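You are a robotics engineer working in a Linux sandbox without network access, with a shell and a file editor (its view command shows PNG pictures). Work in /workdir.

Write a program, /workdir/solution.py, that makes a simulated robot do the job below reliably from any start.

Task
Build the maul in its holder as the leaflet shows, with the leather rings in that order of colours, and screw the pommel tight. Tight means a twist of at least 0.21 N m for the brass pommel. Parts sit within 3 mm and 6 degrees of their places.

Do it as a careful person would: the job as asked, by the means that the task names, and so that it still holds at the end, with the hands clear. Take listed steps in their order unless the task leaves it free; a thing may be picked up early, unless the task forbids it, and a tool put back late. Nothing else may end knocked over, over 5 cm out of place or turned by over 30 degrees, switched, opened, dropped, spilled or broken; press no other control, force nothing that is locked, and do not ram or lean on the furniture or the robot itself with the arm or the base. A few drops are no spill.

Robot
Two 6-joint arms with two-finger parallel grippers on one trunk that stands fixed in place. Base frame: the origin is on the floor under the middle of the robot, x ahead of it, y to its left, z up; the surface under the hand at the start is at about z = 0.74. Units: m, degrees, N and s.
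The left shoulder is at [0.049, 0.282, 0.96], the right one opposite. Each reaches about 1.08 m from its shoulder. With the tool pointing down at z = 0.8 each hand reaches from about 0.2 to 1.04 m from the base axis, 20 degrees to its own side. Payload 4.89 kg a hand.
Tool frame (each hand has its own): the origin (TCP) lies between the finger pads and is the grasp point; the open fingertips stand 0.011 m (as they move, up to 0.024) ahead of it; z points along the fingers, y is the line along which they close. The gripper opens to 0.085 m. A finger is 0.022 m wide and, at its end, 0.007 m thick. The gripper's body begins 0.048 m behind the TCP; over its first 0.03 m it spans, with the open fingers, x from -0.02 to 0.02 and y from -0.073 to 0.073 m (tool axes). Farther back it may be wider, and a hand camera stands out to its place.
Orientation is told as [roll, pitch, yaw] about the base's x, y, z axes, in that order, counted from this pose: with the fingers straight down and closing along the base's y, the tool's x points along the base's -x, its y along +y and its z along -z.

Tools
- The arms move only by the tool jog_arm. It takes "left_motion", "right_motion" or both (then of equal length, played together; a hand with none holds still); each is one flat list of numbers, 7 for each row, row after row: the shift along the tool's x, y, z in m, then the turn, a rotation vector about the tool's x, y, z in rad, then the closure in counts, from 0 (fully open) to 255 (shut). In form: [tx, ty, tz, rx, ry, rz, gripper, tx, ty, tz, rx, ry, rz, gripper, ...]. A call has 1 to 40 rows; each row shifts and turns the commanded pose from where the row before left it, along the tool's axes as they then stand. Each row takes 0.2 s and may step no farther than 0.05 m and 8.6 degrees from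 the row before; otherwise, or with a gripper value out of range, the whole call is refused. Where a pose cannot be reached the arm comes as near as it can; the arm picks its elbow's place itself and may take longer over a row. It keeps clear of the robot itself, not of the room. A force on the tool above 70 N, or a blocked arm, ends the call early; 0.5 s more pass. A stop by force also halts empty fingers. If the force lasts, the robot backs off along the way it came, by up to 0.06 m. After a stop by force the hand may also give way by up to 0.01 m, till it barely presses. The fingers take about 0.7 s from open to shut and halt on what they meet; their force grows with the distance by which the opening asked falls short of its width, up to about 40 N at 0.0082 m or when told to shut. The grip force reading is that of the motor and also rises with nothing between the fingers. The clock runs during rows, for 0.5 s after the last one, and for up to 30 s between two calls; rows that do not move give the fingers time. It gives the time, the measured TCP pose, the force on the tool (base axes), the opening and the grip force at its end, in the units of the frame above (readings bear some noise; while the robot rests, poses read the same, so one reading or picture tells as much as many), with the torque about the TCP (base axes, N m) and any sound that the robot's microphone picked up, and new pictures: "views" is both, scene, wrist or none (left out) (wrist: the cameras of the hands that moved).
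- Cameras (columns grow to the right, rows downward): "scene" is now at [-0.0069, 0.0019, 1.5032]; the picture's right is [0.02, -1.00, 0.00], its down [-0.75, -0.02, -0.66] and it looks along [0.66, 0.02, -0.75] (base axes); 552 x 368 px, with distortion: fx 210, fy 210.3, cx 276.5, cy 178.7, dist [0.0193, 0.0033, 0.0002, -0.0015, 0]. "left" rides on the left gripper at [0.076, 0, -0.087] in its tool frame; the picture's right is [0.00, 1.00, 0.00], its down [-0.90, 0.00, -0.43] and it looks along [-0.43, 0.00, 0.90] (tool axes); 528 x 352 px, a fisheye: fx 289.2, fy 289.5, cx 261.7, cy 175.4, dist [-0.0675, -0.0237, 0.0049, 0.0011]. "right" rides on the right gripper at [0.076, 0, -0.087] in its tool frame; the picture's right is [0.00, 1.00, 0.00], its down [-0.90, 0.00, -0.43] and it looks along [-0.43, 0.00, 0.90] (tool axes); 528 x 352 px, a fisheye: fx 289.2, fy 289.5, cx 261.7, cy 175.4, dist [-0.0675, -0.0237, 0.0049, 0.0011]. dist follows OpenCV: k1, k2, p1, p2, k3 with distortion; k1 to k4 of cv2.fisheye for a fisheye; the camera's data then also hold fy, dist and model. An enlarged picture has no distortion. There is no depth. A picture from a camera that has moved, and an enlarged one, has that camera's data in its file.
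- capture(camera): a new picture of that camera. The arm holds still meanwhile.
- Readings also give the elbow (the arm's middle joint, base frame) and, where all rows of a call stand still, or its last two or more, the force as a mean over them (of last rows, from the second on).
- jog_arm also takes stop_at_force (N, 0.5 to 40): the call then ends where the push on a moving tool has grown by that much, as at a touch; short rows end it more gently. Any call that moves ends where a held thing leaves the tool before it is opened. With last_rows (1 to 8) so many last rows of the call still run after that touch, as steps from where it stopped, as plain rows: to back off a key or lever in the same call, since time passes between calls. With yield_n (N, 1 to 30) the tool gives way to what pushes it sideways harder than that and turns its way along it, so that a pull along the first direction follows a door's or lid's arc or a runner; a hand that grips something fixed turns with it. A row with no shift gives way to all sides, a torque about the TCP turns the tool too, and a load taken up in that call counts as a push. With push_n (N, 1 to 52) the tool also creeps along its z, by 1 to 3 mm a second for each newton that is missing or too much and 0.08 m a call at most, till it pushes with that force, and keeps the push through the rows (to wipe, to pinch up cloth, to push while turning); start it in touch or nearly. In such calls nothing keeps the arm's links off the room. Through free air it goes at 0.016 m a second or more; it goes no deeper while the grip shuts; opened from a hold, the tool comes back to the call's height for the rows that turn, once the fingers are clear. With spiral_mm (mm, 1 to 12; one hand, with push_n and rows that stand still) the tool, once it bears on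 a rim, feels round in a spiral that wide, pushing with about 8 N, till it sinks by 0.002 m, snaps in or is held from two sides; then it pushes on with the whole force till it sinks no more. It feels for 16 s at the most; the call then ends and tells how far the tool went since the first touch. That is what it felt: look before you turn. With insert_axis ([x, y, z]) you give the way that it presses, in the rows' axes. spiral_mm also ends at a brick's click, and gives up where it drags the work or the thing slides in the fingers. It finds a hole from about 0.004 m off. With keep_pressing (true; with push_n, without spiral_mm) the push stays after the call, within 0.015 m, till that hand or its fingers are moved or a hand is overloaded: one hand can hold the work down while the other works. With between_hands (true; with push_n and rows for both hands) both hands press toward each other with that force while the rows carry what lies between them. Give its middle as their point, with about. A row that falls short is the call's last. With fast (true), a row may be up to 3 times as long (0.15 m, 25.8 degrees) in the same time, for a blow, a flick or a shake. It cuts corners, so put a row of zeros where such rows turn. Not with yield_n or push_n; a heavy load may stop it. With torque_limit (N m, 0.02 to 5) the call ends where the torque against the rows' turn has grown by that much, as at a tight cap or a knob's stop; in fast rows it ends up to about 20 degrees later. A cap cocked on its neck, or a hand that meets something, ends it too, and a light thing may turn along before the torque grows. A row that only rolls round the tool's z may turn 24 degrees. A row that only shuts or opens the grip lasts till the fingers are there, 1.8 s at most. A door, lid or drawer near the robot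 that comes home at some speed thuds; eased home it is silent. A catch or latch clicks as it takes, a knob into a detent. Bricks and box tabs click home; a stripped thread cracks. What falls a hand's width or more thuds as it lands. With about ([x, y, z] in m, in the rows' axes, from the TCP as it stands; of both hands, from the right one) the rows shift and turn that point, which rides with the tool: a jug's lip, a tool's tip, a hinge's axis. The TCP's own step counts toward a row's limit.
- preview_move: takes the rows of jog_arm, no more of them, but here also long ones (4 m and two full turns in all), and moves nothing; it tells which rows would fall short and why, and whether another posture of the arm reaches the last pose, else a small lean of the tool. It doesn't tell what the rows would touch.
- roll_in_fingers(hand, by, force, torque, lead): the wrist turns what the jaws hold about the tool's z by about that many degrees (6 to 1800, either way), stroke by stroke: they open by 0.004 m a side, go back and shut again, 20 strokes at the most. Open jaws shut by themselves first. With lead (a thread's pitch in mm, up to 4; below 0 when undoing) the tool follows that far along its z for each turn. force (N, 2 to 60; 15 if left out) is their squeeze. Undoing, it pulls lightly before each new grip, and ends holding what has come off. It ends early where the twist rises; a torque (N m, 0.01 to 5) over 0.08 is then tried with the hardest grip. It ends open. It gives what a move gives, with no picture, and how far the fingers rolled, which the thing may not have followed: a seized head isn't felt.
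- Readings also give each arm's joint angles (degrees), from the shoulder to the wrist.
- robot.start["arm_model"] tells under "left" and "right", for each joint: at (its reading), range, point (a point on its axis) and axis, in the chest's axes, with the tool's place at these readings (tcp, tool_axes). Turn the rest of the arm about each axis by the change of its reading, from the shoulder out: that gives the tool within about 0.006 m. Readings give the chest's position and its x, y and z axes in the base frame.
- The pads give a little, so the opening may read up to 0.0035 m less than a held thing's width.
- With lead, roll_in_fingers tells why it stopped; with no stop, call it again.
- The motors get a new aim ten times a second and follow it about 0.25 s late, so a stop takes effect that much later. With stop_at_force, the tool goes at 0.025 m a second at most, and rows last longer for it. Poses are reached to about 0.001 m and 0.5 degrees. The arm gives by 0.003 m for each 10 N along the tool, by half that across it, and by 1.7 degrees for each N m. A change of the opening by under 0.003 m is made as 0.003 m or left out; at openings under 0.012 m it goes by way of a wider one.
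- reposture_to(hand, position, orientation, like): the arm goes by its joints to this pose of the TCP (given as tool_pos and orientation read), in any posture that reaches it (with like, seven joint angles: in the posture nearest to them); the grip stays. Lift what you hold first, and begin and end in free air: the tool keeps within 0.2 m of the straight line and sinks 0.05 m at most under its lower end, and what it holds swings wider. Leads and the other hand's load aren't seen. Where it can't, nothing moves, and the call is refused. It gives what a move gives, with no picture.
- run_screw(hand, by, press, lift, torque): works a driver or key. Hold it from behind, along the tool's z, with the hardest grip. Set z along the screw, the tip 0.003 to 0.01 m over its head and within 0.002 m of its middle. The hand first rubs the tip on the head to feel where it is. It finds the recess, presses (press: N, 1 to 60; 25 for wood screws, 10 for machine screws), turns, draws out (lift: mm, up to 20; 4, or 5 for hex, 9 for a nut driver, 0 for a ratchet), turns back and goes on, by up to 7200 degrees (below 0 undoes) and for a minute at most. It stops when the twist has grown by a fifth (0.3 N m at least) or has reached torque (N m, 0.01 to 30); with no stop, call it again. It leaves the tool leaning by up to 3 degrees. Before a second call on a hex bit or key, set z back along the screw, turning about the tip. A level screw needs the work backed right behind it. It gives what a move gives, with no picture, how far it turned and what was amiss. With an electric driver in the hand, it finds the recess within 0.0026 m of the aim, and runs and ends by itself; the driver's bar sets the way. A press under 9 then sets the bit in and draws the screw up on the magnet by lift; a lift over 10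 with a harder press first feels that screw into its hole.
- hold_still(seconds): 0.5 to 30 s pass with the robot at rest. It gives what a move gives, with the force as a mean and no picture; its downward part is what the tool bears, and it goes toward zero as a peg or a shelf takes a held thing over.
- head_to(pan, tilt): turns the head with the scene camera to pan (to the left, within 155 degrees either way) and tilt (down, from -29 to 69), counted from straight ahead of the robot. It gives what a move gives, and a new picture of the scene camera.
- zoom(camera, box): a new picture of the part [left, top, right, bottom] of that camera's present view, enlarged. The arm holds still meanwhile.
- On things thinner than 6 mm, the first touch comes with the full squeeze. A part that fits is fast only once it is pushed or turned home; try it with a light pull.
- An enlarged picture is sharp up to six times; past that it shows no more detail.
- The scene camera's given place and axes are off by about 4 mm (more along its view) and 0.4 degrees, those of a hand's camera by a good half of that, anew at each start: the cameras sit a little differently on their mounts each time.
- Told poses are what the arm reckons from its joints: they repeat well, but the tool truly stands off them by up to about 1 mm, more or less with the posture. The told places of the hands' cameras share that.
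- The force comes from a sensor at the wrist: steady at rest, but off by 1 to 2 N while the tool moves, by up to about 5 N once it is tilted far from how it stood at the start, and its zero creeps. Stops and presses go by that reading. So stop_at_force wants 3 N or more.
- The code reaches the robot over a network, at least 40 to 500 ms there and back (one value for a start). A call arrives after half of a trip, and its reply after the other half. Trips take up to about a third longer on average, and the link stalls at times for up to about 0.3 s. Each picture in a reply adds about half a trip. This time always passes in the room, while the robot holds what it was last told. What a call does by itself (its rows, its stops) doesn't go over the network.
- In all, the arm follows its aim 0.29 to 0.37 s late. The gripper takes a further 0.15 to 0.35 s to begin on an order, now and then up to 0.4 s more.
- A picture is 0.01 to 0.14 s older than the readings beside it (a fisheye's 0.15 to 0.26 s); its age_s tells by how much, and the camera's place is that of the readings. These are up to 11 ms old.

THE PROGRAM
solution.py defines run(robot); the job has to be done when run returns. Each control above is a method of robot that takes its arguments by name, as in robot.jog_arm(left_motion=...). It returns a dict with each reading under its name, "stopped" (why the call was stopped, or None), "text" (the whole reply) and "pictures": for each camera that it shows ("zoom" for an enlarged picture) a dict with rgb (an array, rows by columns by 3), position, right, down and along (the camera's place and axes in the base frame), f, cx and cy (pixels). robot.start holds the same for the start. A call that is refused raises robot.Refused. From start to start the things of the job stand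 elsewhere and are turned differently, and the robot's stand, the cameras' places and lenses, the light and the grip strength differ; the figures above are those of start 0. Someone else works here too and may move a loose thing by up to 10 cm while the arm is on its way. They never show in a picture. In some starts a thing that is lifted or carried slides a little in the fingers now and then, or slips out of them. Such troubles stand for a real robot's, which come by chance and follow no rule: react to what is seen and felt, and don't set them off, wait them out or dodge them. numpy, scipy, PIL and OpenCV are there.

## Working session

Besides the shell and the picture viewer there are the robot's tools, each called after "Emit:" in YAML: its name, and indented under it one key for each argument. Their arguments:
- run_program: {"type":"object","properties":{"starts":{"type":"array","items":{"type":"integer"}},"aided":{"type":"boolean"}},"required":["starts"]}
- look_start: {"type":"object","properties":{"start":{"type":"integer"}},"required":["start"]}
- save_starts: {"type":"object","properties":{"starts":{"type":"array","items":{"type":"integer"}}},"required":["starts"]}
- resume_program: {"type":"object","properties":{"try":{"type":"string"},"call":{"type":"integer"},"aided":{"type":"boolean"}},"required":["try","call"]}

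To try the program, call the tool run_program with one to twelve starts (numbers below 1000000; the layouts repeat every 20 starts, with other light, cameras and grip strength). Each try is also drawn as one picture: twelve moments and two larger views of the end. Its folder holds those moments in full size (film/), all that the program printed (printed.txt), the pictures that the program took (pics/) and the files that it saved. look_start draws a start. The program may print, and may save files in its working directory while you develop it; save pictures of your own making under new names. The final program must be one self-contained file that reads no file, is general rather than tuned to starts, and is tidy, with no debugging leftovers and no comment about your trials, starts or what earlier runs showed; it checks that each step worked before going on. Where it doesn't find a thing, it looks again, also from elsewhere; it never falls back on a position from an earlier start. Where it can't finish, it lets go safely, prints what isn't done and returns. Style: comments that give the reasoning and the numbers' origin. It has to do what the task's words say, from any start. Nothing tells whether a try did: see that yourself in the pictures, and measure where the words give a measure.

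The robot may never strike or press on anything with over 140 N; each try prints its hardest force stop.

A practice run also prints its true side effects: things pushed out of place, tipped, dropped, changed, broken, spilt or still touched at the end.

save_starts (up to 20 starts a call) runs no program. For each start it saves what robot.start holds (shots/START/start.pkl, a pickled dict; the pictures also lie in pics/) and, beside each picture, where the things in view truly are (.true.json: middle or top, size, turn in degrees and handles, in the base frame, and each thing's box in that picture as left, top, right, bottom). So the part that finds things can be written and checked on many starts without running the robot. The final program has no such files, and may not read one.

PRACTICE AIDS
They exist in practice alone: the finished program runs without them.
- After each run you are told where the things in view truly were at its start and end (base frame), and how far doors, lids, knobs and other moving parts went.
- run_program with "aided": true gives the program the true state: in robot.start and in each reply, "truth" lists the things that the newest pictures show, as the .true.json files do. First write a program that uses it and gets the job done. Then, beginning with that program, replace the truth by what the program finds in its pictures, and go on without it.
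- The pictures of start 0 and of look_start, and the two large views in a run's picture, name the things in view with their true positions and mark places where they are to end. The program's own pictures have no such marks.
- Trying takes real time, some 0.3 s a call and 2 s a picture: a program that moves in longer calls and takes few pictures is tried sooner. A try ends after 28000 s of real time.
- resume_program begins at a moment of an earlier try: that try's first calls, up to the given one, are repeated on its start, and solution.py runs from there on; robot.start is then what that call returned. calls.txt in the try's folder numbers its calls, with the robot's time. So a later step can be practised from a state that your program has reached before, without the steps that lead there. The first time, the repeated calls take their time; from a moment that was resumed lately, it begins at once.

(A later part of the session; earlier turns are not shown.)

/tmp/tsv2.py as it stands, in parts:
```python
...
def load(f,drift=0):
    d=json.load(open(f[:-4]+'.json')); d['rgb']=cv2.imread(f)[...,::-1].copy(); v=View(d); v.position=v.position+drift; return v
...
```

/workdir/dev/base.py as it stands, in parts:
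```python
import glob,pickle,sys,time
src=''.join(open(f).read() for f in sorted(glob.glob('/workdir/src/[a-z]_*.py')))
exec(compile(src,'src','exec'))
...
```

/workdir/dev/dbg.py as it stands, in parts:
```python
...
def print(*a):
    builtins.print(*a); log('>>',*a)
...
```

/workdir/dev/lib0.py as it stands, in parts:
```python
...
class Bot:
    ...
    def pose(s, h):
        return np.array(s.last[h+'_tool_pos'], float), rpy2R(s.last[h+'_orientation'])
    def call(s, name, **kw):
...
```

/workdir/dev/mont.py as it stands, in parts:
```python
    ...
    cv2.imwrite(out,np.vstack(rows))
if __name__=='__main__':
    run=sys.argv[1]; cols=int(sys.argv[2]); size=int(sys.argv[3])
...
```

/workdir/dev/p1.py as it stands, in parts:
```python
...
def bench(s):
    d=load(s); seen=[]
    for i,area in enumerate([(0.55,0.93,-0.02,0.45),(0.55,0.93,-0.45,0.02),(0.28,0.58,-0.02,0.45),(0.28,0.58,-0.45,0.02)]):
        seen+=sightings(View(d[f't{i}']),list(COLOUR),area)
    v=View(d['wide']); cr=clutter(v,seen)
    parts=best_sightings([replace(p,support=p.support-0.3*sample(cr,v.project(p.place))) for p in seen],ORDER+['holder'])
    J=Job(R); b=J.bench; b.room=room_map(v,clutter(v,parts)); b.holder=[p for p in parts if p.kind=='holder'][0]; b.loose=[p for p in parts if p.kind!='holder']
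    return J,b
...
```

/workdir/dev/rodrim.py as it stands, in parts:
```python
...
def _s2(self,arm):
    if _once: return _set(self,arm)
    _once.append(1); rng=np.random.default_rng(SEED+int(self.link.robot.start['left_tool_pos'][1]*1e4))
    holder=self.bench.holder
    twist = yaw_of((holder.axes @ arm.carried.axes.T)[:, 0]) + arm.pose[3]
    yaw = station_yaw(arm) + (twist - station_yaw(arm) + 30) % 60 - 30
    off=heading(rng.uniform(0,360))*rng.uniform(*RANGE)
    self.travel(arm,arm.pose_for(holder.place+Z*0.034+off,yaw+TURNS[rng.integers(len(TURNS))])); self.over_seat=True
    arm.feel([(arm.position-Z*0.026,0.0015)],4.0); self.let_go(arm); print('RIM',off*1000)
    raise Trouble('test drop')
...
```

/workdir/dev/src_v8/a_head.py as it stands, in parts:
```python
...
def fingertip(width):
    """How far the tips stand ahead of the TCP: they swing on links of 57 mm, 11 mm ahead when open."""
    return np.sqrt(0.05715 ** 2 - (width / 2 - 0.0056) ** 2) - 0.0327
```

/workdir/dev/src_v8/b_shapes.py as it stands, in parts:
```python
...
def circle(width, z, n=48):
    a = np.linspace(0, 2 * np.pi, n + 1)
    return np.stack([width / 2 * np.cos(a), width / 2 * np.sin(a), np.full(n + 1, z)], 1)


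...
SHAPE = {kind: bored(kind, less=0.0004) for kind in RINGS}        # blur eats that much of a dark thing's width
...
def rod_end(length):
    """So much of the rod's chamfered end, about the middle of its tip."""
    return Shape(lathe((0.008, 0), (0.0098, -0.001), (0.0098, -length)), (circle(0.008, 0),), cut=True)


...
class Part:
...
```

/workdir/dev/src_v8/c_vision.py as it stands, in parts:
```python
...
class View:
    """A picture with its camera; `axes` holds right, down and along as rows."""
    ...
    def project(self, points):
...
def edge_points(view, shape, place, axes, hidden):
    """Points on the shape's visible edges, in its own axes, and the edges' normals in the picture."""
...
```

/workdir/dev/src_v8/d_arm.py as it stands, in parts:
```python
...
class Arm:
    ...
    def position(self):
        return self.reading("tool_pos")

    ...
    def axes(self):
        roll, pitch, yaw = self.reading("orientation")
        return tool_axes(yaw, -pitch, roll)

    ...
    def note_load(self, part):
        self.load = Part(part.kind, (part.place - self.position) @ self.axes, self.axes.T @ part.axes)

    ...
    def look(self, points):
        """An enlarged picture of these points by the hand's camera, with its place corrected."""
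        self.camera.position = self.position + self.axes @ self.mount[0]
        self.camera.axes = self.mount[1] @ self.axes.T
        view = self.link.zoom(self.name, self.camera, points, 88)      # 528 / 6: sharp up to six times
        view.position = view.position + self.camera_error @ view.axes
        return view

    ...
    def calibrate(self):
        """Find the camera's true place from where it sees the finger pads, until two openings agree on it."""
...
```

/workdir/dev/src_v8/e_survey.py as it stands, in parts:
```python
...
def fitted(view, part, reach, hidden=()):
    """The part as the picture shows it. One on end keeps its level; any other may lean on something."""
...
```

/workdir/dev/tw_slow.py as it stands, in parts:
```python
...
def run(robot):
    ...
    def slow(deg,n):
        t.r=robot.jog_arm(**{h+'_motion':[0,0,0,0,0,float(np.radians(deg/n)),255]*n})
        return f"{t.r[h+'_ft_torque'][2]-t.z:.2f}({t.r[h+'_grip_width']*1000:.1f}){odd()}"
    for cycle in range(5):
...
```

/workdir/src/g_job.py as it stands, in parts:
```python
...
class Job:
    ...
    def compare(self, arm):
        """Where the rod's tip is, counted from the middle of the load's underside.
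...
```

```bash
cd /workdir && cat > dev/redo80.py <<'E'
import sys,pickle,glob,json
exec(''.join(open(f).read() for f in sorted(glob.glob('/workdir/src/[a-z]_*.py'))))
np.set_printoptions(precision=2,suppress=True,linewidth=200)
RUN='/workdir/runs/064_start80'
class R: start=pickle.load(open('/workdir/shots/80/start.pkl','rb'))
job=Job(R); L,Rr=job.arms
def pic(n):
    p=json.load(open(f'{RUN}/pics/{n:03d}_zoom.json')); p['rgb']=cv2.imread(f'{RUN}/pics/{n:03d}_zoom.png')[...,::-1].copy(); return View(p)
def put(arm,n,width):
    v=pic(n); axes=(arm.mount[1].T@v.axes).T; pos=v.position-axes@arm.mount[0]
    y,p,r=Rotation.from_matrix(axes@np.diag([-1.,1,-1])).as_euler('ZYX',degrees=True)
    job.link.readings.update({arm.name+'_tool_pos':pos,arm.name+'_orientation':[r,p,y],arm.name+'_grip_width':width})
    arm.n=n
job.link.zoom=lambda name,*a: pic((L if name=='left' else Rr).n)
for arm,ns in ((L,[3,6,8]),(Rr,[12,14])):
    it=iter(ns); arm.jog=lambda rows,w,arm=arm,it=it: put(arm,next(it),w)
    try: arm.calibrate()
    except StopIteration: print('more')
    print(arm.name,arm.camera_error*1000)
put(L,20,0.075)
h=fitted(L.look([0]),Part('holder',np.array([0.65,0.03,0.752]),np.eye(3)),0.028); job.bench.holder=h; print('holder',h.place*1000,h.support)
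job.bench.built=[None]*12
def overlay(view,shape,fit,im):
    pts,_=edge_points(view,shape,fit.place,fit.axes,())
    for u in view.project(fit.place+pts@fit.axes.T)[::2]: cv2.circle(im,tuple(int(round(x*8)) for x in u),7,(0,255,0),-1,shift=3)
_loc=locate; _ft=Job.find_tip; ims=[]
def locate(view,shape,*a,**k):
    f=_loc(view,shape,*a,**k)
    if shape is SHAPE['pommel']:
        ims.append(view.rgb[...,::-1].copy()); overlay(view,shape,f,ims[-1]); print('   held',f.place*1000,round(f.support,2),end=' ')
    return f
def ft(self,view,bare,hidden):
    f=_ft(self,view,bare,hidden); overlay(view,rod_end(bare),f,ims[-1]); print('tip',f.place*1000,round(f.support,2)); return f
Job.find_tip=ft
if __name__=='__main__':
  for n in (238,242,246,250,277,282,318,358,398):
    a,o=(L,Rr) if pic(n+1).position[1]>0.03 else (Rr,L)
    a,o=(L,Rr) if pic(n).position[1]<0.03 else (Rr,L)
    put(o,n,0.075); put(a,n+1,0.0308)
    a.note_load(Part('pommel',a.position-Z*(fingertip(0.032)+0.004),np.eye(3)))
    print(n,a.name,a.position*1000); print('   offset',job.compare(a)*1000)
  t=[cv2.copyMakeBorder(i,0,max(0,540-i.shape[0]),0,max(0,380-i.shape[1]),0)[:540,:380] for i in ims[:8]]
  cv2.imwrite('/workdir/pics/refit_080.png',np.vstack([np.hstack(t[:4]),np.hstack(t[4:])]))
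E
python3 dev/redo80.py
```

```text
left [ 0.81 -0.33  1.75]
right [ 0.91 -0.47  7.29]
holder [649.08  28.81 752.  ] 0.96
238 left [ 650.09   28.42 1013.86]
   held [647.74  29.24 987.99] 0.93 tip [649.13  30.85 949.48] 0.79
   held [649.03  29.51 987.64] 0.99 tip [649.52  29.71 951.09] 0.91
   offset [  0.24   0.46 -38.5 ]
242 left [ 649.78   29.28 1011.08]
   held [646.25  28.15 985.53] 0.93 tip [649.27  30.36 949.65] 0.82
   held [648.73  30.42 984.97] 0.98 tip [649.75  29.7  951.18] 0.99
   offset [  0.56  -0.25 -35.88]
246 left [ 650.96   28.83 1010.83]
   held [648.76  29.84 984.57] 0.93 tip [649.23  30.22 949.62] 0.79
   held [649.89  29.97 983.96] 0.99 tip [649.79  29.61 951.6 ] 1.0
   offset [ -0.18  -0.28 -34.95]
250 left [ 650.49   29.1  1011.96]
   held [647.54  28.59 985.64] 0.96 tip [649.46  30.53 949.52] 0.81
   held [649.42  30.2  985.06] 1.0 tip [649.65  29.66 951.1 ] 0.95
   offset [ -0.16  -0.14 -36.12]
277 left [ 650.03   28.97 1013.65]
   held [647.34  28.93 988.51] 0.97 tip [650.31  31.43 949.47] 0.85
   held [648.95  30.08 987.87] 0.99 tip [650.09  29.74 950.59] 0.9
   offset [  0.65   0.17 -39.04]
282 left [ 650.31   29.74 1010.65]
   held [647.43  29.62 985.88] 0.94 tip [650.14  31.33 949.63] 0.83
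   held [649.25  30.85 984.87] 0.98 tip [649.94  29.97 951.18] 1.0
   offset [  0.41  -0.59 -36.25]
318 left [ 647.34   28.62 1014.76]
   held [645.15  28.74 989.02] 0.93 tip [650.41  31.46 949.22] 0.82
   held [646.68  29.39 988.79] 0.99 tip [649.85  29.47 951.41] 0.95
   offset [  2.88   0.36 -39.81]
358 left [ 649.72   27.98 1014.1 ]
   held [647.34  28.38 988.97] 0.97 tip [648.39  30.01 951.47] 0.81
   held [648.86  28.93 988.3 ] 1.0 tip [649.69  29.81 951.11] 0.83
   offset [  0.57   1.15 -37.5 ]
398 left [ 648.16   29.32 1014.83]
   held [646.36  29.26 988.34] 0.92 tip [649.62  30.99 949.45] 0.84
   held [647.67  29.89 988.2 ] 0.99 tip [649.97  29.9  951.16] 0.93
   offset [  1.92   0.39 -38.89]
```

View /workdir/pics/refit_080.png

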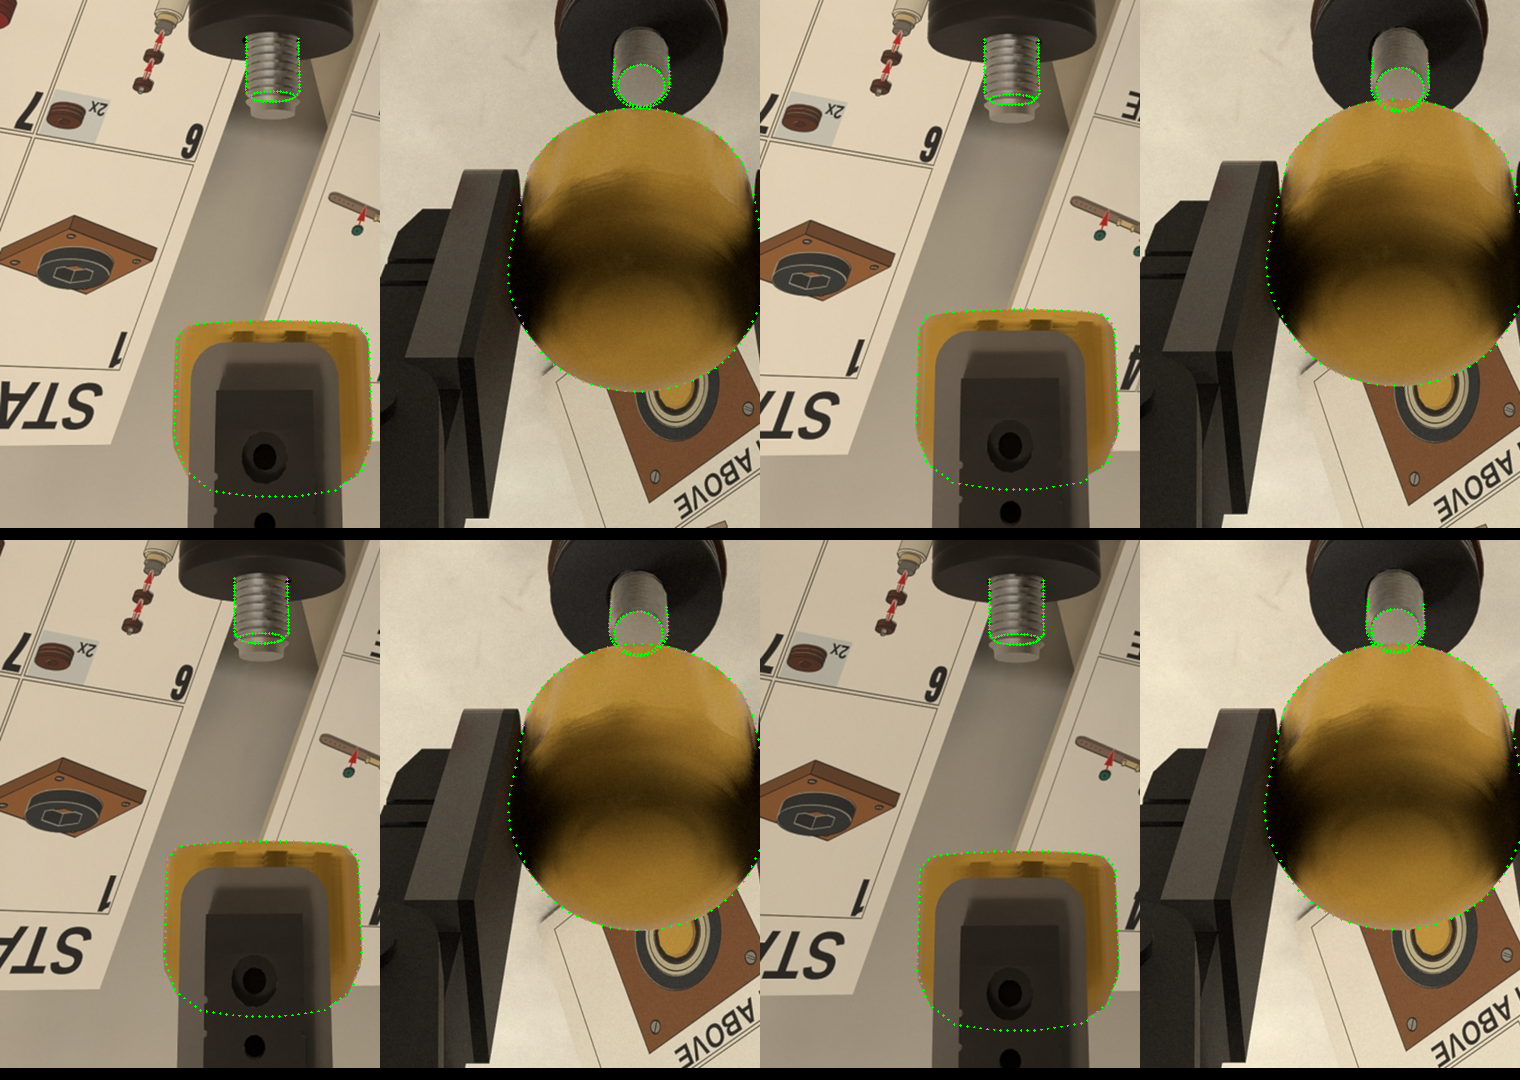

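```bash
cd /workdir && ls && ls src dev && cat mk.sh && wc -l solution.py && cmp solution.py dev/final_063.py && echo same
```

```text
dev
mk.sh
pics
runs
shots
solution.py
src
start0
dev:
base.py
cal.pkl
cal1.py
cal2.py
cal3.py
calf.pkl
cock2.py
dbg.py
drop.py
e1.py
e2.py
e3.py
e4.py
e5.py
e6.py
e7.py
e8.py
ed.py
final_035.py
final_039.py
final_042.py
final_056.py
final_058.py
final_063.py
fit0.py
geo.py
k1.py
l1.py
lib0.py
lib1.py
mkdrop.sh
mont.py
p1.py
p2.py
p3.py
peek.py
peek2.py
q1.py
q2.py
q3.py
q4.py
r1.py
r2.py
r3.py
r4.py
r5.py
r6.py
redo80.py
refit.py
rodcock.py
rodrim.py
rodslip.py
s1.py
s2.py
s3.py
s4.py
s5.py
s6.py
s7.py
slides.py
src_v1
src_v2
src_v3
src_v4
src_v5
src_v6
src_v7
src_v8
topple.py
tw_065.py
tw_curve.py
tw_head.py
tw_log.py
tw_slow.py

src:
a_head.py
b_shapes.py
c_vision.py
d_arm.py
e_survey.py
f_plan.py
g_job.py
#!/bin/sh
cd /workdir; cat src/[a-z]_*.py "$@" > solution.py; python3 -c "import ast;ast.parse(open('/workdir/solution.py').read())"
1586 solution.py
same
```

```bash
cd /workdir && sed -n 1,520p solution.py
```

```text
"""Build the stacked leather maul in its holder and screw the pommel tight.

The head camera finds the parts and whatever stands around them. A hand camera then measures
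each part before it is gripped. The fits are close (0.4 mm a side), so each part is lined up by
comparing it with the rod, or the rod with the socket, within the same picture: errors of the
cameras' and the arms' told places cancel that way. Parts are led down to their seats, not dropped.

Lengths are in m and angles in degrees. A hand's pose is [x, y, z, yaw, tilt]; at a positive tilt
the fingers lean towards the yaw's direction and the camera hangs underneath.
"""
import functools
import itertools
from dataclasses import dataclass, replace

import cv2
import numpy as np
from scipy import ndimage
from scipy.optimize import least_squares
from scipy.spatial.transform import Rotation

# ---- The kit, measured in close-up pictures ----------------------------------------------------
TABLE = 0.74                                  # from the robot's data
PLATE_SIDE, PLATE_HEIGHT = 0.110, 0.012       # the holder's wooden plate
SOCKET_WIDTH, SOCKET_DEPTH, SOCKET_FLATS = 0.072, 0.011, 0.0368
FOOT_FLATS, FOOT_HEIGHT = 0.036, 0.0125       # the rod's hexagonal brass foot
ROD_WIDTH, ROD_LENGTH, BORE = 0.010, 0.199, 0.0108
PITCH = 1.5                                   # mm, of the M10 thread
RING_HEIGHT = 0.011
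SIZE = {                                      # width, height
    "rod": (0.0416, ROD_LENGTH), "head": (0.054, 0.062), "ferrule": (0.039, 0.012),
    "black": (0.031, RING_HEIGHT), "brown": (0.034, RING_HEIGHT), "red": (0.036, RING_HEIGHT),
    "blue": (0.037, RING_HEIGHT), "pommel": (0.032, 0.024)}
# The leaflet's steps, from the bottom up.
ORDER = ["rod", "head", "ferrule", "black", "brown", "brown", "red", "blue", "red", "brown", "brown", "black",
         "pommel"]

RINGS = ("black", "brown", "red", "blue")
ONE_WAY_UP = ("rod", "pommel")                # the others are alike at both ends
NAME = {kind: kind + " ring" * (kind in RINGS) for kind in ORDER}
# Colours as logarithms against the bare table: brightness, red over green, green over blue.
COLOUR = {"black": (-1.45, 0.03, -0.02), "brown": (-1.05, 0.46, 0.33), "red": (-1.05, 1.05, 0.08),
          "blue": (-0.85, -0.45, -0.47), "head": (0.16, 0.0, 0.03), "holder": (-1.0, -0.03, -0.05),
          "ferrule": (-0.5, 0.22, 0.75), "rod": (-0.5, 0.21, 0.72), "pommel": (-0.35, 0.17, 0.56)}

X, Y, Z = np.eye(3)


class Trouble(Exception):
    """A step did not work out; the caller may try it again."""


SETBACKS = (Trouble, ValueError, cv2.error)       # the last two: a fit to a picture that shows something else


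def turn(axis, degrees):
    return Rotation.from_rotvec(np.radians(degrees) * np.asarray(axis, float)).as_matrix()


def unit(v):
    return v / (np.linalg.norm(v, axis=-1, keepdims=True) + 1e-12)


def span(a, b):
    """Distance of two places as seen from above."""
    return float(np.hypot(a[0] - b[0], a[1] - b[1]))


def tool_axes(yaw, tilt, roll=0.0):
    return turn(Z, yaw) @ turn(Y, -tilt) @ turn(X, roll) @ np.diag([-1.0, 1.0, -1.0])


def heading(yaw):
    return turn(Z, yaw)[:, 0]


def yaw_of(direction):
    return float(np.degrees(np.arctan2(direction[1], direction[0])))


def raised(pose, by):
    return pose + [0, 0, by, 0, 0]


def fingertip(width):
    """How far the tips stand ahead of the TCP: they swing on links of 57 mm, 11 mm ahead when open."""
    return np.sqrt(0.05715 ** 2 - (width / 2 - 0.0056) ** 2) - 0.0327


# ---- Shapes: what a thing's edges are, about the middle of its underside -------------------------
def circle(width, z, n=48):
    a = np.linspace(0, 2 * np.pi, n + 1)
    return np.stack([width / 2 * np.cos(a), width / 2 * np.sin(a), np.full(n + 1, z)], 1)


def hexagon(flats, z):
    return circle(flats * 2 / np.sqrt(3), z, 6) @ turn(Z, 30).T


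def lathe(*profile):
    return np.vstack([circle(width, z) for width, z in profile])


def block(xs, ys, zs):
    return np.array(list(itertools.product(xs, ys, zs)), float)


@dataclass
class Shape:
    body: np.ndarray = None      # points whose hull gives the outline
    lines: tuple = ()            # further edges, on its end faces
    hollow: np.ndarray = None    # points whose hull holds no usable edges
    cut: bool = False            # whether the thing goes on below the body's lowest points
    stem: "Shape" = None         # a second body that stands on the first


def bored(kind, chamfer=0.0, less=0.0):
    width, height = SIZE[kind][0] - less, SIZE[kind][1]
    face = width - 2 * chamfer
    return Shape(lathe((face, 0), (width, chamfer), (width, height - chamfer), (face, height)),
                 tuple(circle(across, z) for across in (BORE, face) for z in (0, height)))


SHAPE = {kind: bored(kind, less=0.0004) for kind in RINGS}        # blur eats that much of a dark thing's width
SHAPE["head"] = bored("head", 0.0025)
SHAPE["ferrule"] = bored("ferrule", 0.001)
SHAPE["pommel"] = Shape(lathe((0.029, 0), (0.0317, 0.0015), (0.0317, 0.016), (0.028, 0.0205), (0.020, 0.0232),
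                              (0.008, 0.024)), (circle(BORE, 0), circle(0.029, 0)))
FOOT = Shape(np.vstack([hexagon(FOOT_FLATS, 0), hexagon(FOOT_FLATS, FOOT_HEIGHT)]),
             (hexagon(FOOT_FLATS, FOOT_HEIGHT),), hollow=lathe((0.015, FOOT_HEIGHT), (0.022, ROD_LENGTH)))
SHAPE["rod"] = replace(FOOT, stem=Shape(lathe((ROD_WIDTH, FOOT_HEIGHT), (ROD_WIDTH, ROD_LENGTH)), cut=True))
SHAPE["holder"] = Shape(lathe((SOCKET_WIDTH, 0), (SOCKET_WIDTH, SOCKET_DEPTH)),      # the socket on its plate
                        (hexagon(SOCKET_FLATS, SOCKET_DEPTH),))


def rod_end(length):
    """So much of the rod's chamfered end, about the middle of its tip."""
    return Shape(lathe((0.008, 0), (0.0098, -0.001), (0.0098, -length)), (circle(0.008, 0),), cut=True)


def pad_edges(width):
    """The edges of the finger pads that a hand's own camera sees against the room (tool axes).

    A pad is 22 mm wide and 6.5 mm thick, and its corners are rounded by 5 mm.
    """
    tip, lines = fingertip(width), []
    for side in (1, -1):
        inner, outer = side * width / 2, side * (width / 2 + 0.0065)
        lines += [[[0.005, inner, tip], [-0.005, inner, tip]],
                  [[-0.011, inner, tip - 0.007], [-0.011, inner, tip - 0.030]],
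                  [[0.0101, inner + side * 0.001, tip - 0.0022], [0.0101, outer - side * 0.0005, tip - 0.0022]],
                  [[0.011, outer, tip - 0.0055], [0.011, outer, tip - 0.009]]]
    return Shape(lines=tuple(np.array(line) for line in lines))


def grip_width(kind):
    return ROD_WIDTH if kind == "rod" else SIZE[kind][0]


PLUMB = np.cos(np.radians(8))     # closing pads straighten a part that leans less than this


@dataclass(eq=False)
class Part:
    kind: str
    place: np.ndarray            # the middle of its underside
    axes: np.ndarray
    support: float = 1.0

    @property
    def upright(self):
        return self.axes[2, 2] > PLUMB

    @property
    def on_end(self):
        return abs(self.axes[2, 2]) > PLUMB

    @property
    def middle(self):
        """The middle of its bulk; of the rod, that of the foot."""
        return self.place + self.axes[:, 2] * self.cylinders()[0][2] / 2

    @property
    def lowest(self):
        return np.vstack(self.solids())[:, 2].min()

    def resting(self, spot, level=TABLE):
        """The part in the same attitude, with its middle over a spot and its lowest point at a level."""
        return replace(self, place=self.place + [*(spot - self.middle)[:2], level - self.lowest])

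    def settled(self):
        """The part standing exactly on end if it nearly does; one that is alike at both ends then counts as upright."""
        if not self.on_end:
            return self
        flipped = self.kind in ONE_WAY_UP and not self.upright
        axes = turn(Z, yaw_of(self.axes[:, 0])) @ turn(X, 180 * flipped)
        return replace(self, axes=axes, place=self.middle - axes[:, 2] * self.cylinders()[0][2] / 2)

    def cylinders(self):
        """Width, bottom and top of the cylinders that enclose it."""
        if self.kind == "holder":
            return [(PLATE_SIDE * np.sqrt(2), -PLATE_HEIGHT, 0), (SOCKET_WIDTH, 0, SOCKET_DEPTH)]
        if self.kind == "rod":
            return [(SIZE["rod"][0], 0, FOOT_HEIGHT), (ROD_WIDTH, 0, ROD_LENGTH)]
        return [(SIZE[self.kind][0], 0, SIZE[self.kind][1])]

    def solids(self, margin=0.0):
        return [self.place + lathe((width + 2 * margin, low - margin), (width + 2 * margin, top + margin)) @ self.axes.T
                for width, low, top in self.cylinders()]

    def distance(self, points):
        x, y, z = ((points - self.place) @ self.axes).T
        return np.min([np.hypot(np.maximum(np.hypot(x, y) - width / 2, 0), z - np.clip(z, low, top))
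                       for width, low, top in self.cylinders()], axis=0)


# ---- Measuring in pictures ----------------------------------------------------------------------
class View:
    """A picture with its camera; `axes` holds right, down and along as rows."""

    def __init__(self, picture):
        self.rgb, self.position = picture["rgb"], np.array(picture["position"], float)
        u, _, v = np.linalg.svd([picture["right"], picture["down"], picture["along"]])
        self.axes = u @ v
        self.focal = np.array([picture["f"], picture.get("fy", picture["f"])])
        self.centre = np.array([picture["cx"], picture["cy"]])
        self.size = np.array(self.rgb.shape[1::-1])
        self.fisheye, self.dist = picture.get("model") == "fisheye", picture.get("dist")
        # Scaled by the bright parts, so that one threshold for edges suits any light.
        self.image = self.rgb.astype(np.float32) / np.float32(np.percentile(self.rgb, 85) + 10)

    def project(self, points):
        q = (points - self.position) @ self.axes.T
        flat = q[..., :2] / np.maximum(q[..., 2:], 1e-3)
        if self.dist is not None:
            r = np.linalg.norm(flat, axis=-1, keepdims=True) + 1e-9
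            t = np.arctan(r) if self.fisheye else r
            flat = flat * t * (1 + self.dist[0] * t ** 2 + self.dist[1] * t ** 4) / r
        return self.centre + self.focal * flat

    def shows(self, pixels, margin=3):
        return np.all((pixels >= margin) & (pixels <= self.size - 1 - margin), axis=-1)

    def pixel_size(self, point):
        return float(max((point - self.position) @ self.axes[2], 0.01) / self.focal[0])

    def across(self, point):
        """The level direction that lies across the line of sight to a point."""
        return unit(np.cross(Z, point - self.position))

    def colours(self):
        """The picture in the terms of COLOUR; most of what lies round the middle is bare table."""
        smooth = cv2.GaussianBlur(self.rgb.astype(np.float32), (0, 0), 1.0) + 4
        pixels = smooth[::4, ::4].reshape(-1, 3)
        light = pixels.sum(1)
        white = np.median(pixels[light >= np.percentile(light, 35)], axis=0)
        return np.log(smooth / white) @ np.float32([[1 / 3, 1, 0], [1 / 3, -1, 1], [1 / 3, 0, -1]])

    def colour(self, points):
        return np.median(sample(self.colours(), self.project(points)), axis=0)

    def cover(self, solids, margin=0):
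        """Mask of the pixels that these convex solids (each a set of points) take up."""
        mask = np.zeros(self.rgb.shape[:2], np.uint8)
        for solid in solids:
            hull = cv2.convexHull(np.clip(self.project(solid), -1e4, 1e4).round().astype(np.int32))
            cv2.fillConvexPoly(mask, hull, 1)
            if margin:
                cv2.polylines(mask, [hull], True, 1, 2 * margin)
        return mask > 0


def sample(image, pixels):
    """The image's values at these pixels; they are folded into rows, as OpenCV limits a map's sides."""
    count = pixels.size // 2
    folded = np.resize(pixels.astype(np.float32), (count // 1024 + 1, 1024, 2))
    values = cv2.remap(image, folded, None, cv2.INTER_LINEAR, borderMode=cv2.BORDER_REPLICATE)
    return values.reshape(-1, *image.shape[2:])[:count].reshape(pixels.shape[:-1] + image.shape[2:])


def edge_points(view, shape, place, axes, hidden):
    """Points on the shape's visible edges, in its own axes, and the edges' normals in the picture."""
    lines = []
    if shape.body is not None:
        hull = cv2.convexHull(view.project(place + shape.body @ axes.T).astype(np.float32), returnPoints=False)
        lines.append(shape.body[np.append(hull, hull[0])])
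    eye = (view.position - place) @ axes[:, 2]
    for line in shape.lines:       # an end face shows only from beyond that end
        if shape.body is None or (eye - line[0, 2]) * np.sign(line[0, 2] - shape.body[:, 2].mean()) > 0.005:
            lines.append(line)
    drawn = [view.project(place + line @ axes.T) for line in lines]
    lengths = [np.append(0, np.cumsum(np.linalg.norm(np.diff(d, axis=0), axis=1))) for d in drawn]
    spacing = sum(length[-1] for length in lengths) / 200
    points, normals = [], []
    for line, pixels, length in zip(lines, drawn, lengths):
        at = np.arange(spacing / 2, length[-1], spacing)
        piece = np.searchsorted(length, at) - 1
        points.append(np.stack([np.interp(at, length, line[:, k]) for k in range(3)], 1))
        normals.append(unit(pixels[piece + 1] - pixels[piece])[:, ::-1] * [1, -1])
    points, normals = np.vstack(points), np.vstack(normals)
    pixels = view.project(place + points @ axes.T)
    keep = view.shows(pixels)
    if shape.cut:
        keep &= points[:, 2] > shape.body[:, 2].min() + 0.0005
    solids = list(hidden) + ([] if shape.hollow is None else [place + shape.hollow @ axes.T])
    column, row = pixels[keep].round().astype(int).T
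    keep[keep] = ~view.cover(solids, 2)[row, column]
    if shape.stem:
        more_points, more_normals = edge_points(view, shape.stem, place, axes, hidden)
        return np.vstack([points[keep], more_points]), np.vstack([normals[keep], more_normals])
    return points[keep], normals[keep]


def nearest_edges(smooth, pixels, normals, reach):
    """For each pixel the clearest step in colour along its normal: how far off, and how clear (0 to 1)."""
    offsets = np.arange(-reach - 1.5, reach + 1.6, 0.5)
    beside = normals[:, None, None, ::-1] * [1, -1] * np.arange(-2, 3)[:, None]
    profile = sample(smooth, pixels[:, None, None] + normals[:, None, None] * offsets[:, None, None] + beside).mean(2)
    slope = np.linalg.norm(profile[:, 3:] - profile[:, :-3], axis=2) / 1.5
    offsets = offsets[2:-2][:slope.shape[1] - 2] + 0.25
    before, here, after = slope[:, :-2], slope[:, 1:-1], slope[:, 2:]
    peaks = (here > before) & (here >= after)
    best = np.argmax(peaks * here * np.exp(-(offsets / reach) ** 2), 1)
    before, here, after, found = (a[np.arange(len(best)), best] for a in (before, here, after, peaks))
    between = 0.25 * (before - after) / np.minimum(before - 2 * here + after, -1e-9)
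    # Grain gives slopes up to about 0.01 a pixel; a real edge has 0.04 or more.
    return offsets[best] + found * between, found * np.clip((here - 0.008) / 0.03, 0, 1)


@dataclass
class Fit:
    place: np.ndarray
    axes: np.ndarray
    support: float       # the share of the shape's visible edges that the picture bears out


def locate(view, shape, place, axes, shifts, turns=(), hidden=()):
    """Fit a shape to the edges in a picture, beginning at a guessed place and attitude.

    `shifts` and `turns` list (direction, how far the guess may be off). The first two shifts and
    the first turn are searched on a grid; then all are refined by robust least squares.
    """
    reach = np.array([r for _, r in [*shifts, *turns]], float)
    shift_axes = np.array([a for a, _ in shifts])
    turn_axes = np.array([a for a, _ in turns]).reshape(-1, 3)

    def posed(x):
        x = x * reach
        return place + x[:len(shifts)] @ shift_axes, turn(x[len(shifts):] @ turn_axes, 1) @ axes

    def drawn(x, points):
        p, a = posed(x)
        return view.project(p + points @ a.T)

    pixel = view.pixel_size(place)
    step = max(1.5, reach[:2].max() / pixel / 22)
    blurred = cv2.GaussianBlur(view.image, (0, 0), 0.7 * step)
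    slopes = [cv2.Sobel(blurred, cv2.CV_32F, *d) * np.float32(step / 8) for d in ((1, 0), (0, 1))]
    ticks = [np.linspace(-1, 1, 2 * int(np.ceil(r / pixel / step)) + 1) for r in reach[:2]]
    grid = np.array(list(itertools.product(*ticks)))
    sweep = 0
    if turns:
        outline = np.vstack(shape.lines) if shape.body is None else (shape.stem or shape).body
        lever = np.linalg.norm(outline, axis=1).mean()
        sweep = min(8, int(np.radians(reach[len(shifts)]) * lever / pixel / step / 2))
    x, best = np.zeros(len(reach)), -1.0
    for share in np.arange(-sweep, sweep + 1) / max(sweep, 1):
        candidate = np.zeros(len(reach))
        candidate[len(shifts):len(shifts) + 1] = share
        p, a = posed(candidate)
        points, normals = (v[::2] for v in edge_points(view, shape, p, a, hidden))
        if len(points) < 8:
            continue
        pixels = view.project(p + ((grid * reach[:2]) @ shift_axes[:2])[:, None] + points @ a.T)
        along = sum(sample(s, pixels) * n[:, None] for s, n in zip(slopes, normals.T))
        # The square root lets many faint edges count for more than a few strong ones of other things.
        score = (np.sqrt(np.minimum(np.linalg.norm(along, axis=2), 0.25)) * view.shows(pixels)).mean(1)
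        if score.max() > best:
            best, candidate[:2] = score.max(), grid[score.argmax()]
            x = candidate
    smooth = cv2.GaussianBlur(view.image, (0, 0), 0.9)
    for search in (2 * step + 2, step + 2, 3, 2.5):
        points, normals = edge_points(view, shape, *posed(x), hidden)
        if len(points) < 16:
            return Fit(place, axes, 0.0)
        pixels = drawn(x, points)
        offsets, clear = nearest_edges(smooth, pixels, normals, np.ceil(search))

        def misfit(x):
            return np.sum((drawn(x, points) - pixels) * normals, 1) - offsets

        x = least_squares(lambda x: np.append(clear * misfit(x), 2 * x), x, loss="soft_l1",
                          f_scale=max(0.5, search / 8), max_nfev=20).x
    close = np.abs(misfit(x)) < max(1.2, 0.00025 / pixel)
    return Fit(*posed(x), float(np.mean(close * (clear > 0.2))))


# ---- An arm with its hand and camera --------------------------------------------------------------
class Link:
    """The line to the robot; it keeps the newest readings."""

    def __init__(self, robot):
        self.robot, self.readings = robot, dict(robot.start)

    def call(self, tool, **arguments):
        try:
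            reply = getattr(self.robot, tool)(**arguments)
        except self.robot.Refused as refusal:
            raise Trouble(f"{tool} was refused: {refusal}") from None
        self.readings.update(reply)
        return reply

    def zoom(self, name, camera, points, least):
        """An enlarged picture round the points; `least` is the width in pixels of the sharpest one."""
        pixels = camera.project(np.asarray(points))
        half = np.minimum(np.maximum(np.ptp(pixels, axis=0), least) / 2, camera.size / 2)
        middle = np.clip((pixels.min(0) + pixels.max(0)) / 2, half, camera.size - half)
        box = [int(round(v)) for v in (*(middle - half), *(middle + half))]
        return View(self.call("zoom", camera=name, box=box)["pictures"]["zoom"])


def stations(poses, step):
    """Poses along straight lines, no farther apart than `step` and 8 degrees (a row may turn 8.6)."""
    for a, b in zip(poses, poses[1:]):
        n = max(1, int(np.ceil(max(np.linalg.norm((b - a)[:3]) / step, np.linalg.norm((b - a)[3:]) / 8))))
        yield from (a + (b - a) * k / n for k in range(1, n + 1))


class Arm:
    def __init__(self, link, name):
        self.link, self.name, self.side = link, name, 1 if name == "left" else -1
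        self.closure, self.aim, self.aim_axes = 0, self.position, self.axes
        self.load = None                          # the part in the fingers, in the tool's axes
        self.camera = View(link.readings["pictures"][name])
        self.mount = (self.camera.position - self.position) @ self.axes, self.camera.axes @ self.axes
        self.camera_error = np.zeros(3)           # in the camera's own axes
        model = link.readings["arm_model"][name]
        chest, chest_axes = np.array(link.readings["chest position"]), np.array(link.readings["chest axes"])
        self.real = [k for k, axis in enumerate(model["axis"]) if any(axis)]    # one entry is a blank
        self.rest, self.limits = (np.array(model[key])[self.real] for key in ("at", "range"))
        self.pivots = chest + np.array(model["point"])[self.real] @ chest_axes
        self.hinges = unit(np.array(model["axis"])[self.real] @ chest_axes)
        self.rest_tool, self.rest_yaw = (self.position, self.axes), self.reading("orientation")[2]

    def reading(self, key):
        return np.array(self.link.readings[f"{self.name}_{key}"], float)

    @property
    def position(self):
        return self.reading("tool_pos")

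    @property
    def axes(self):
        roll, pitch, yaw = self.reading("orientation")
        return tool_axes(yaw, -pitch, roll)

    @property
    def pose(self):
        _, pitch, yaw = self.reading("orientation")
        return np.array([*self.position, yaw + 360 * round((self.wound(self.joints) - yaw) / 360), -pitch])

    def wound(self, joints):
        """Roughly the hand's yaw, counted on past half a turn, so that the joints unwind the right way."""
        return self.rest_yaw + (joints - self.rest) @ self.hinges[:, 2]

    def is_at(self, pose):
        return np.all(np.abs(self.pose - pose) < [0.005, 0.005, 0.005, 1, 1])

    @property
    def wrist(self):
        """The last joint's angle, counted about the tool's z; the two arms count it opposite ways."""
        return self.joints[5] * np.sign(self.hinges[5] @ self.rest_tool[1][:, 2])

    @property
    def opening(self):
        return float(self.reading("grip_width"))

    @property
    def twist(self):
        """The torque with which the hand turns about its z."""
        return float(-self.reading("ft_torque") @ self.axes[:, 2])

    @property
    def joints(self):
        return self.reading("joint angles")[self.real]

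    @property
    def carried(self):
        return Part(self.load.kind, self.position + self.axes @ self.load.place, self.axes @ self.load.axes)

    def note_load(self, part):
        self.load = Part(part.kind, (part.place - self.position) @ self.axes, self.axes.T @ part.axes)

    def grip(self, part):
        """Shut the fingers on a part with their full force, which they have from 8.2 mm short of its width."""
        self.jog([], grip_width(part.kind) - 0.009)
        axis, closing = part.axes[:, 2], self.axes[:, 1]
        # The pads turn its axis square to the line along which they close.
        square = turn(np.cross(closing, axis), np.degrees(axis @ closing)) @ part.axes
        self.note_load(replace(part, axes=square))

    def holds(self):
        """Whether the fingers still stand as far apart as their load is wide (the pads give by 3.5 mm)."""
        return self.load is not None and -0.0045 < self.opening - grip_width(self.load.kind) < 0.002

    def pose_for(self, place, yaw):
        """The pose that holds the load upright at a place."""
        up = self.load.axes[:, 2]
        tilt = np.degrees(np.arctan2(-up[0], -up[2]))
        return np.array([*(place - tool_axes(yaw, tilt) @ self.load.place), yaw, tilt])

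    def free_length(self):
        """How far the rod may stand up through the load before it meets the gripper's body or the box on it."""
        lengths = np.arange(0, 0.25, 0.001)
        x, _, z = (self.load.place + lengths[:, None] * self.load.axes[:, 2]).T
        meets = (z < -0.045) & (x > -0.028) | (z < -0.081) & (x > -0.06)
        return lengths[np.argmax(meets)] if meets.any() else np.inf

    def chain(self, joints):
        """The joints' pivots and axes and the tool's place and axes, for these joint angles."""
        steps = Rotation.from_rotvec(np.radians(joints - self.rest)[:, None] * self.hinges).as_matrix()
```

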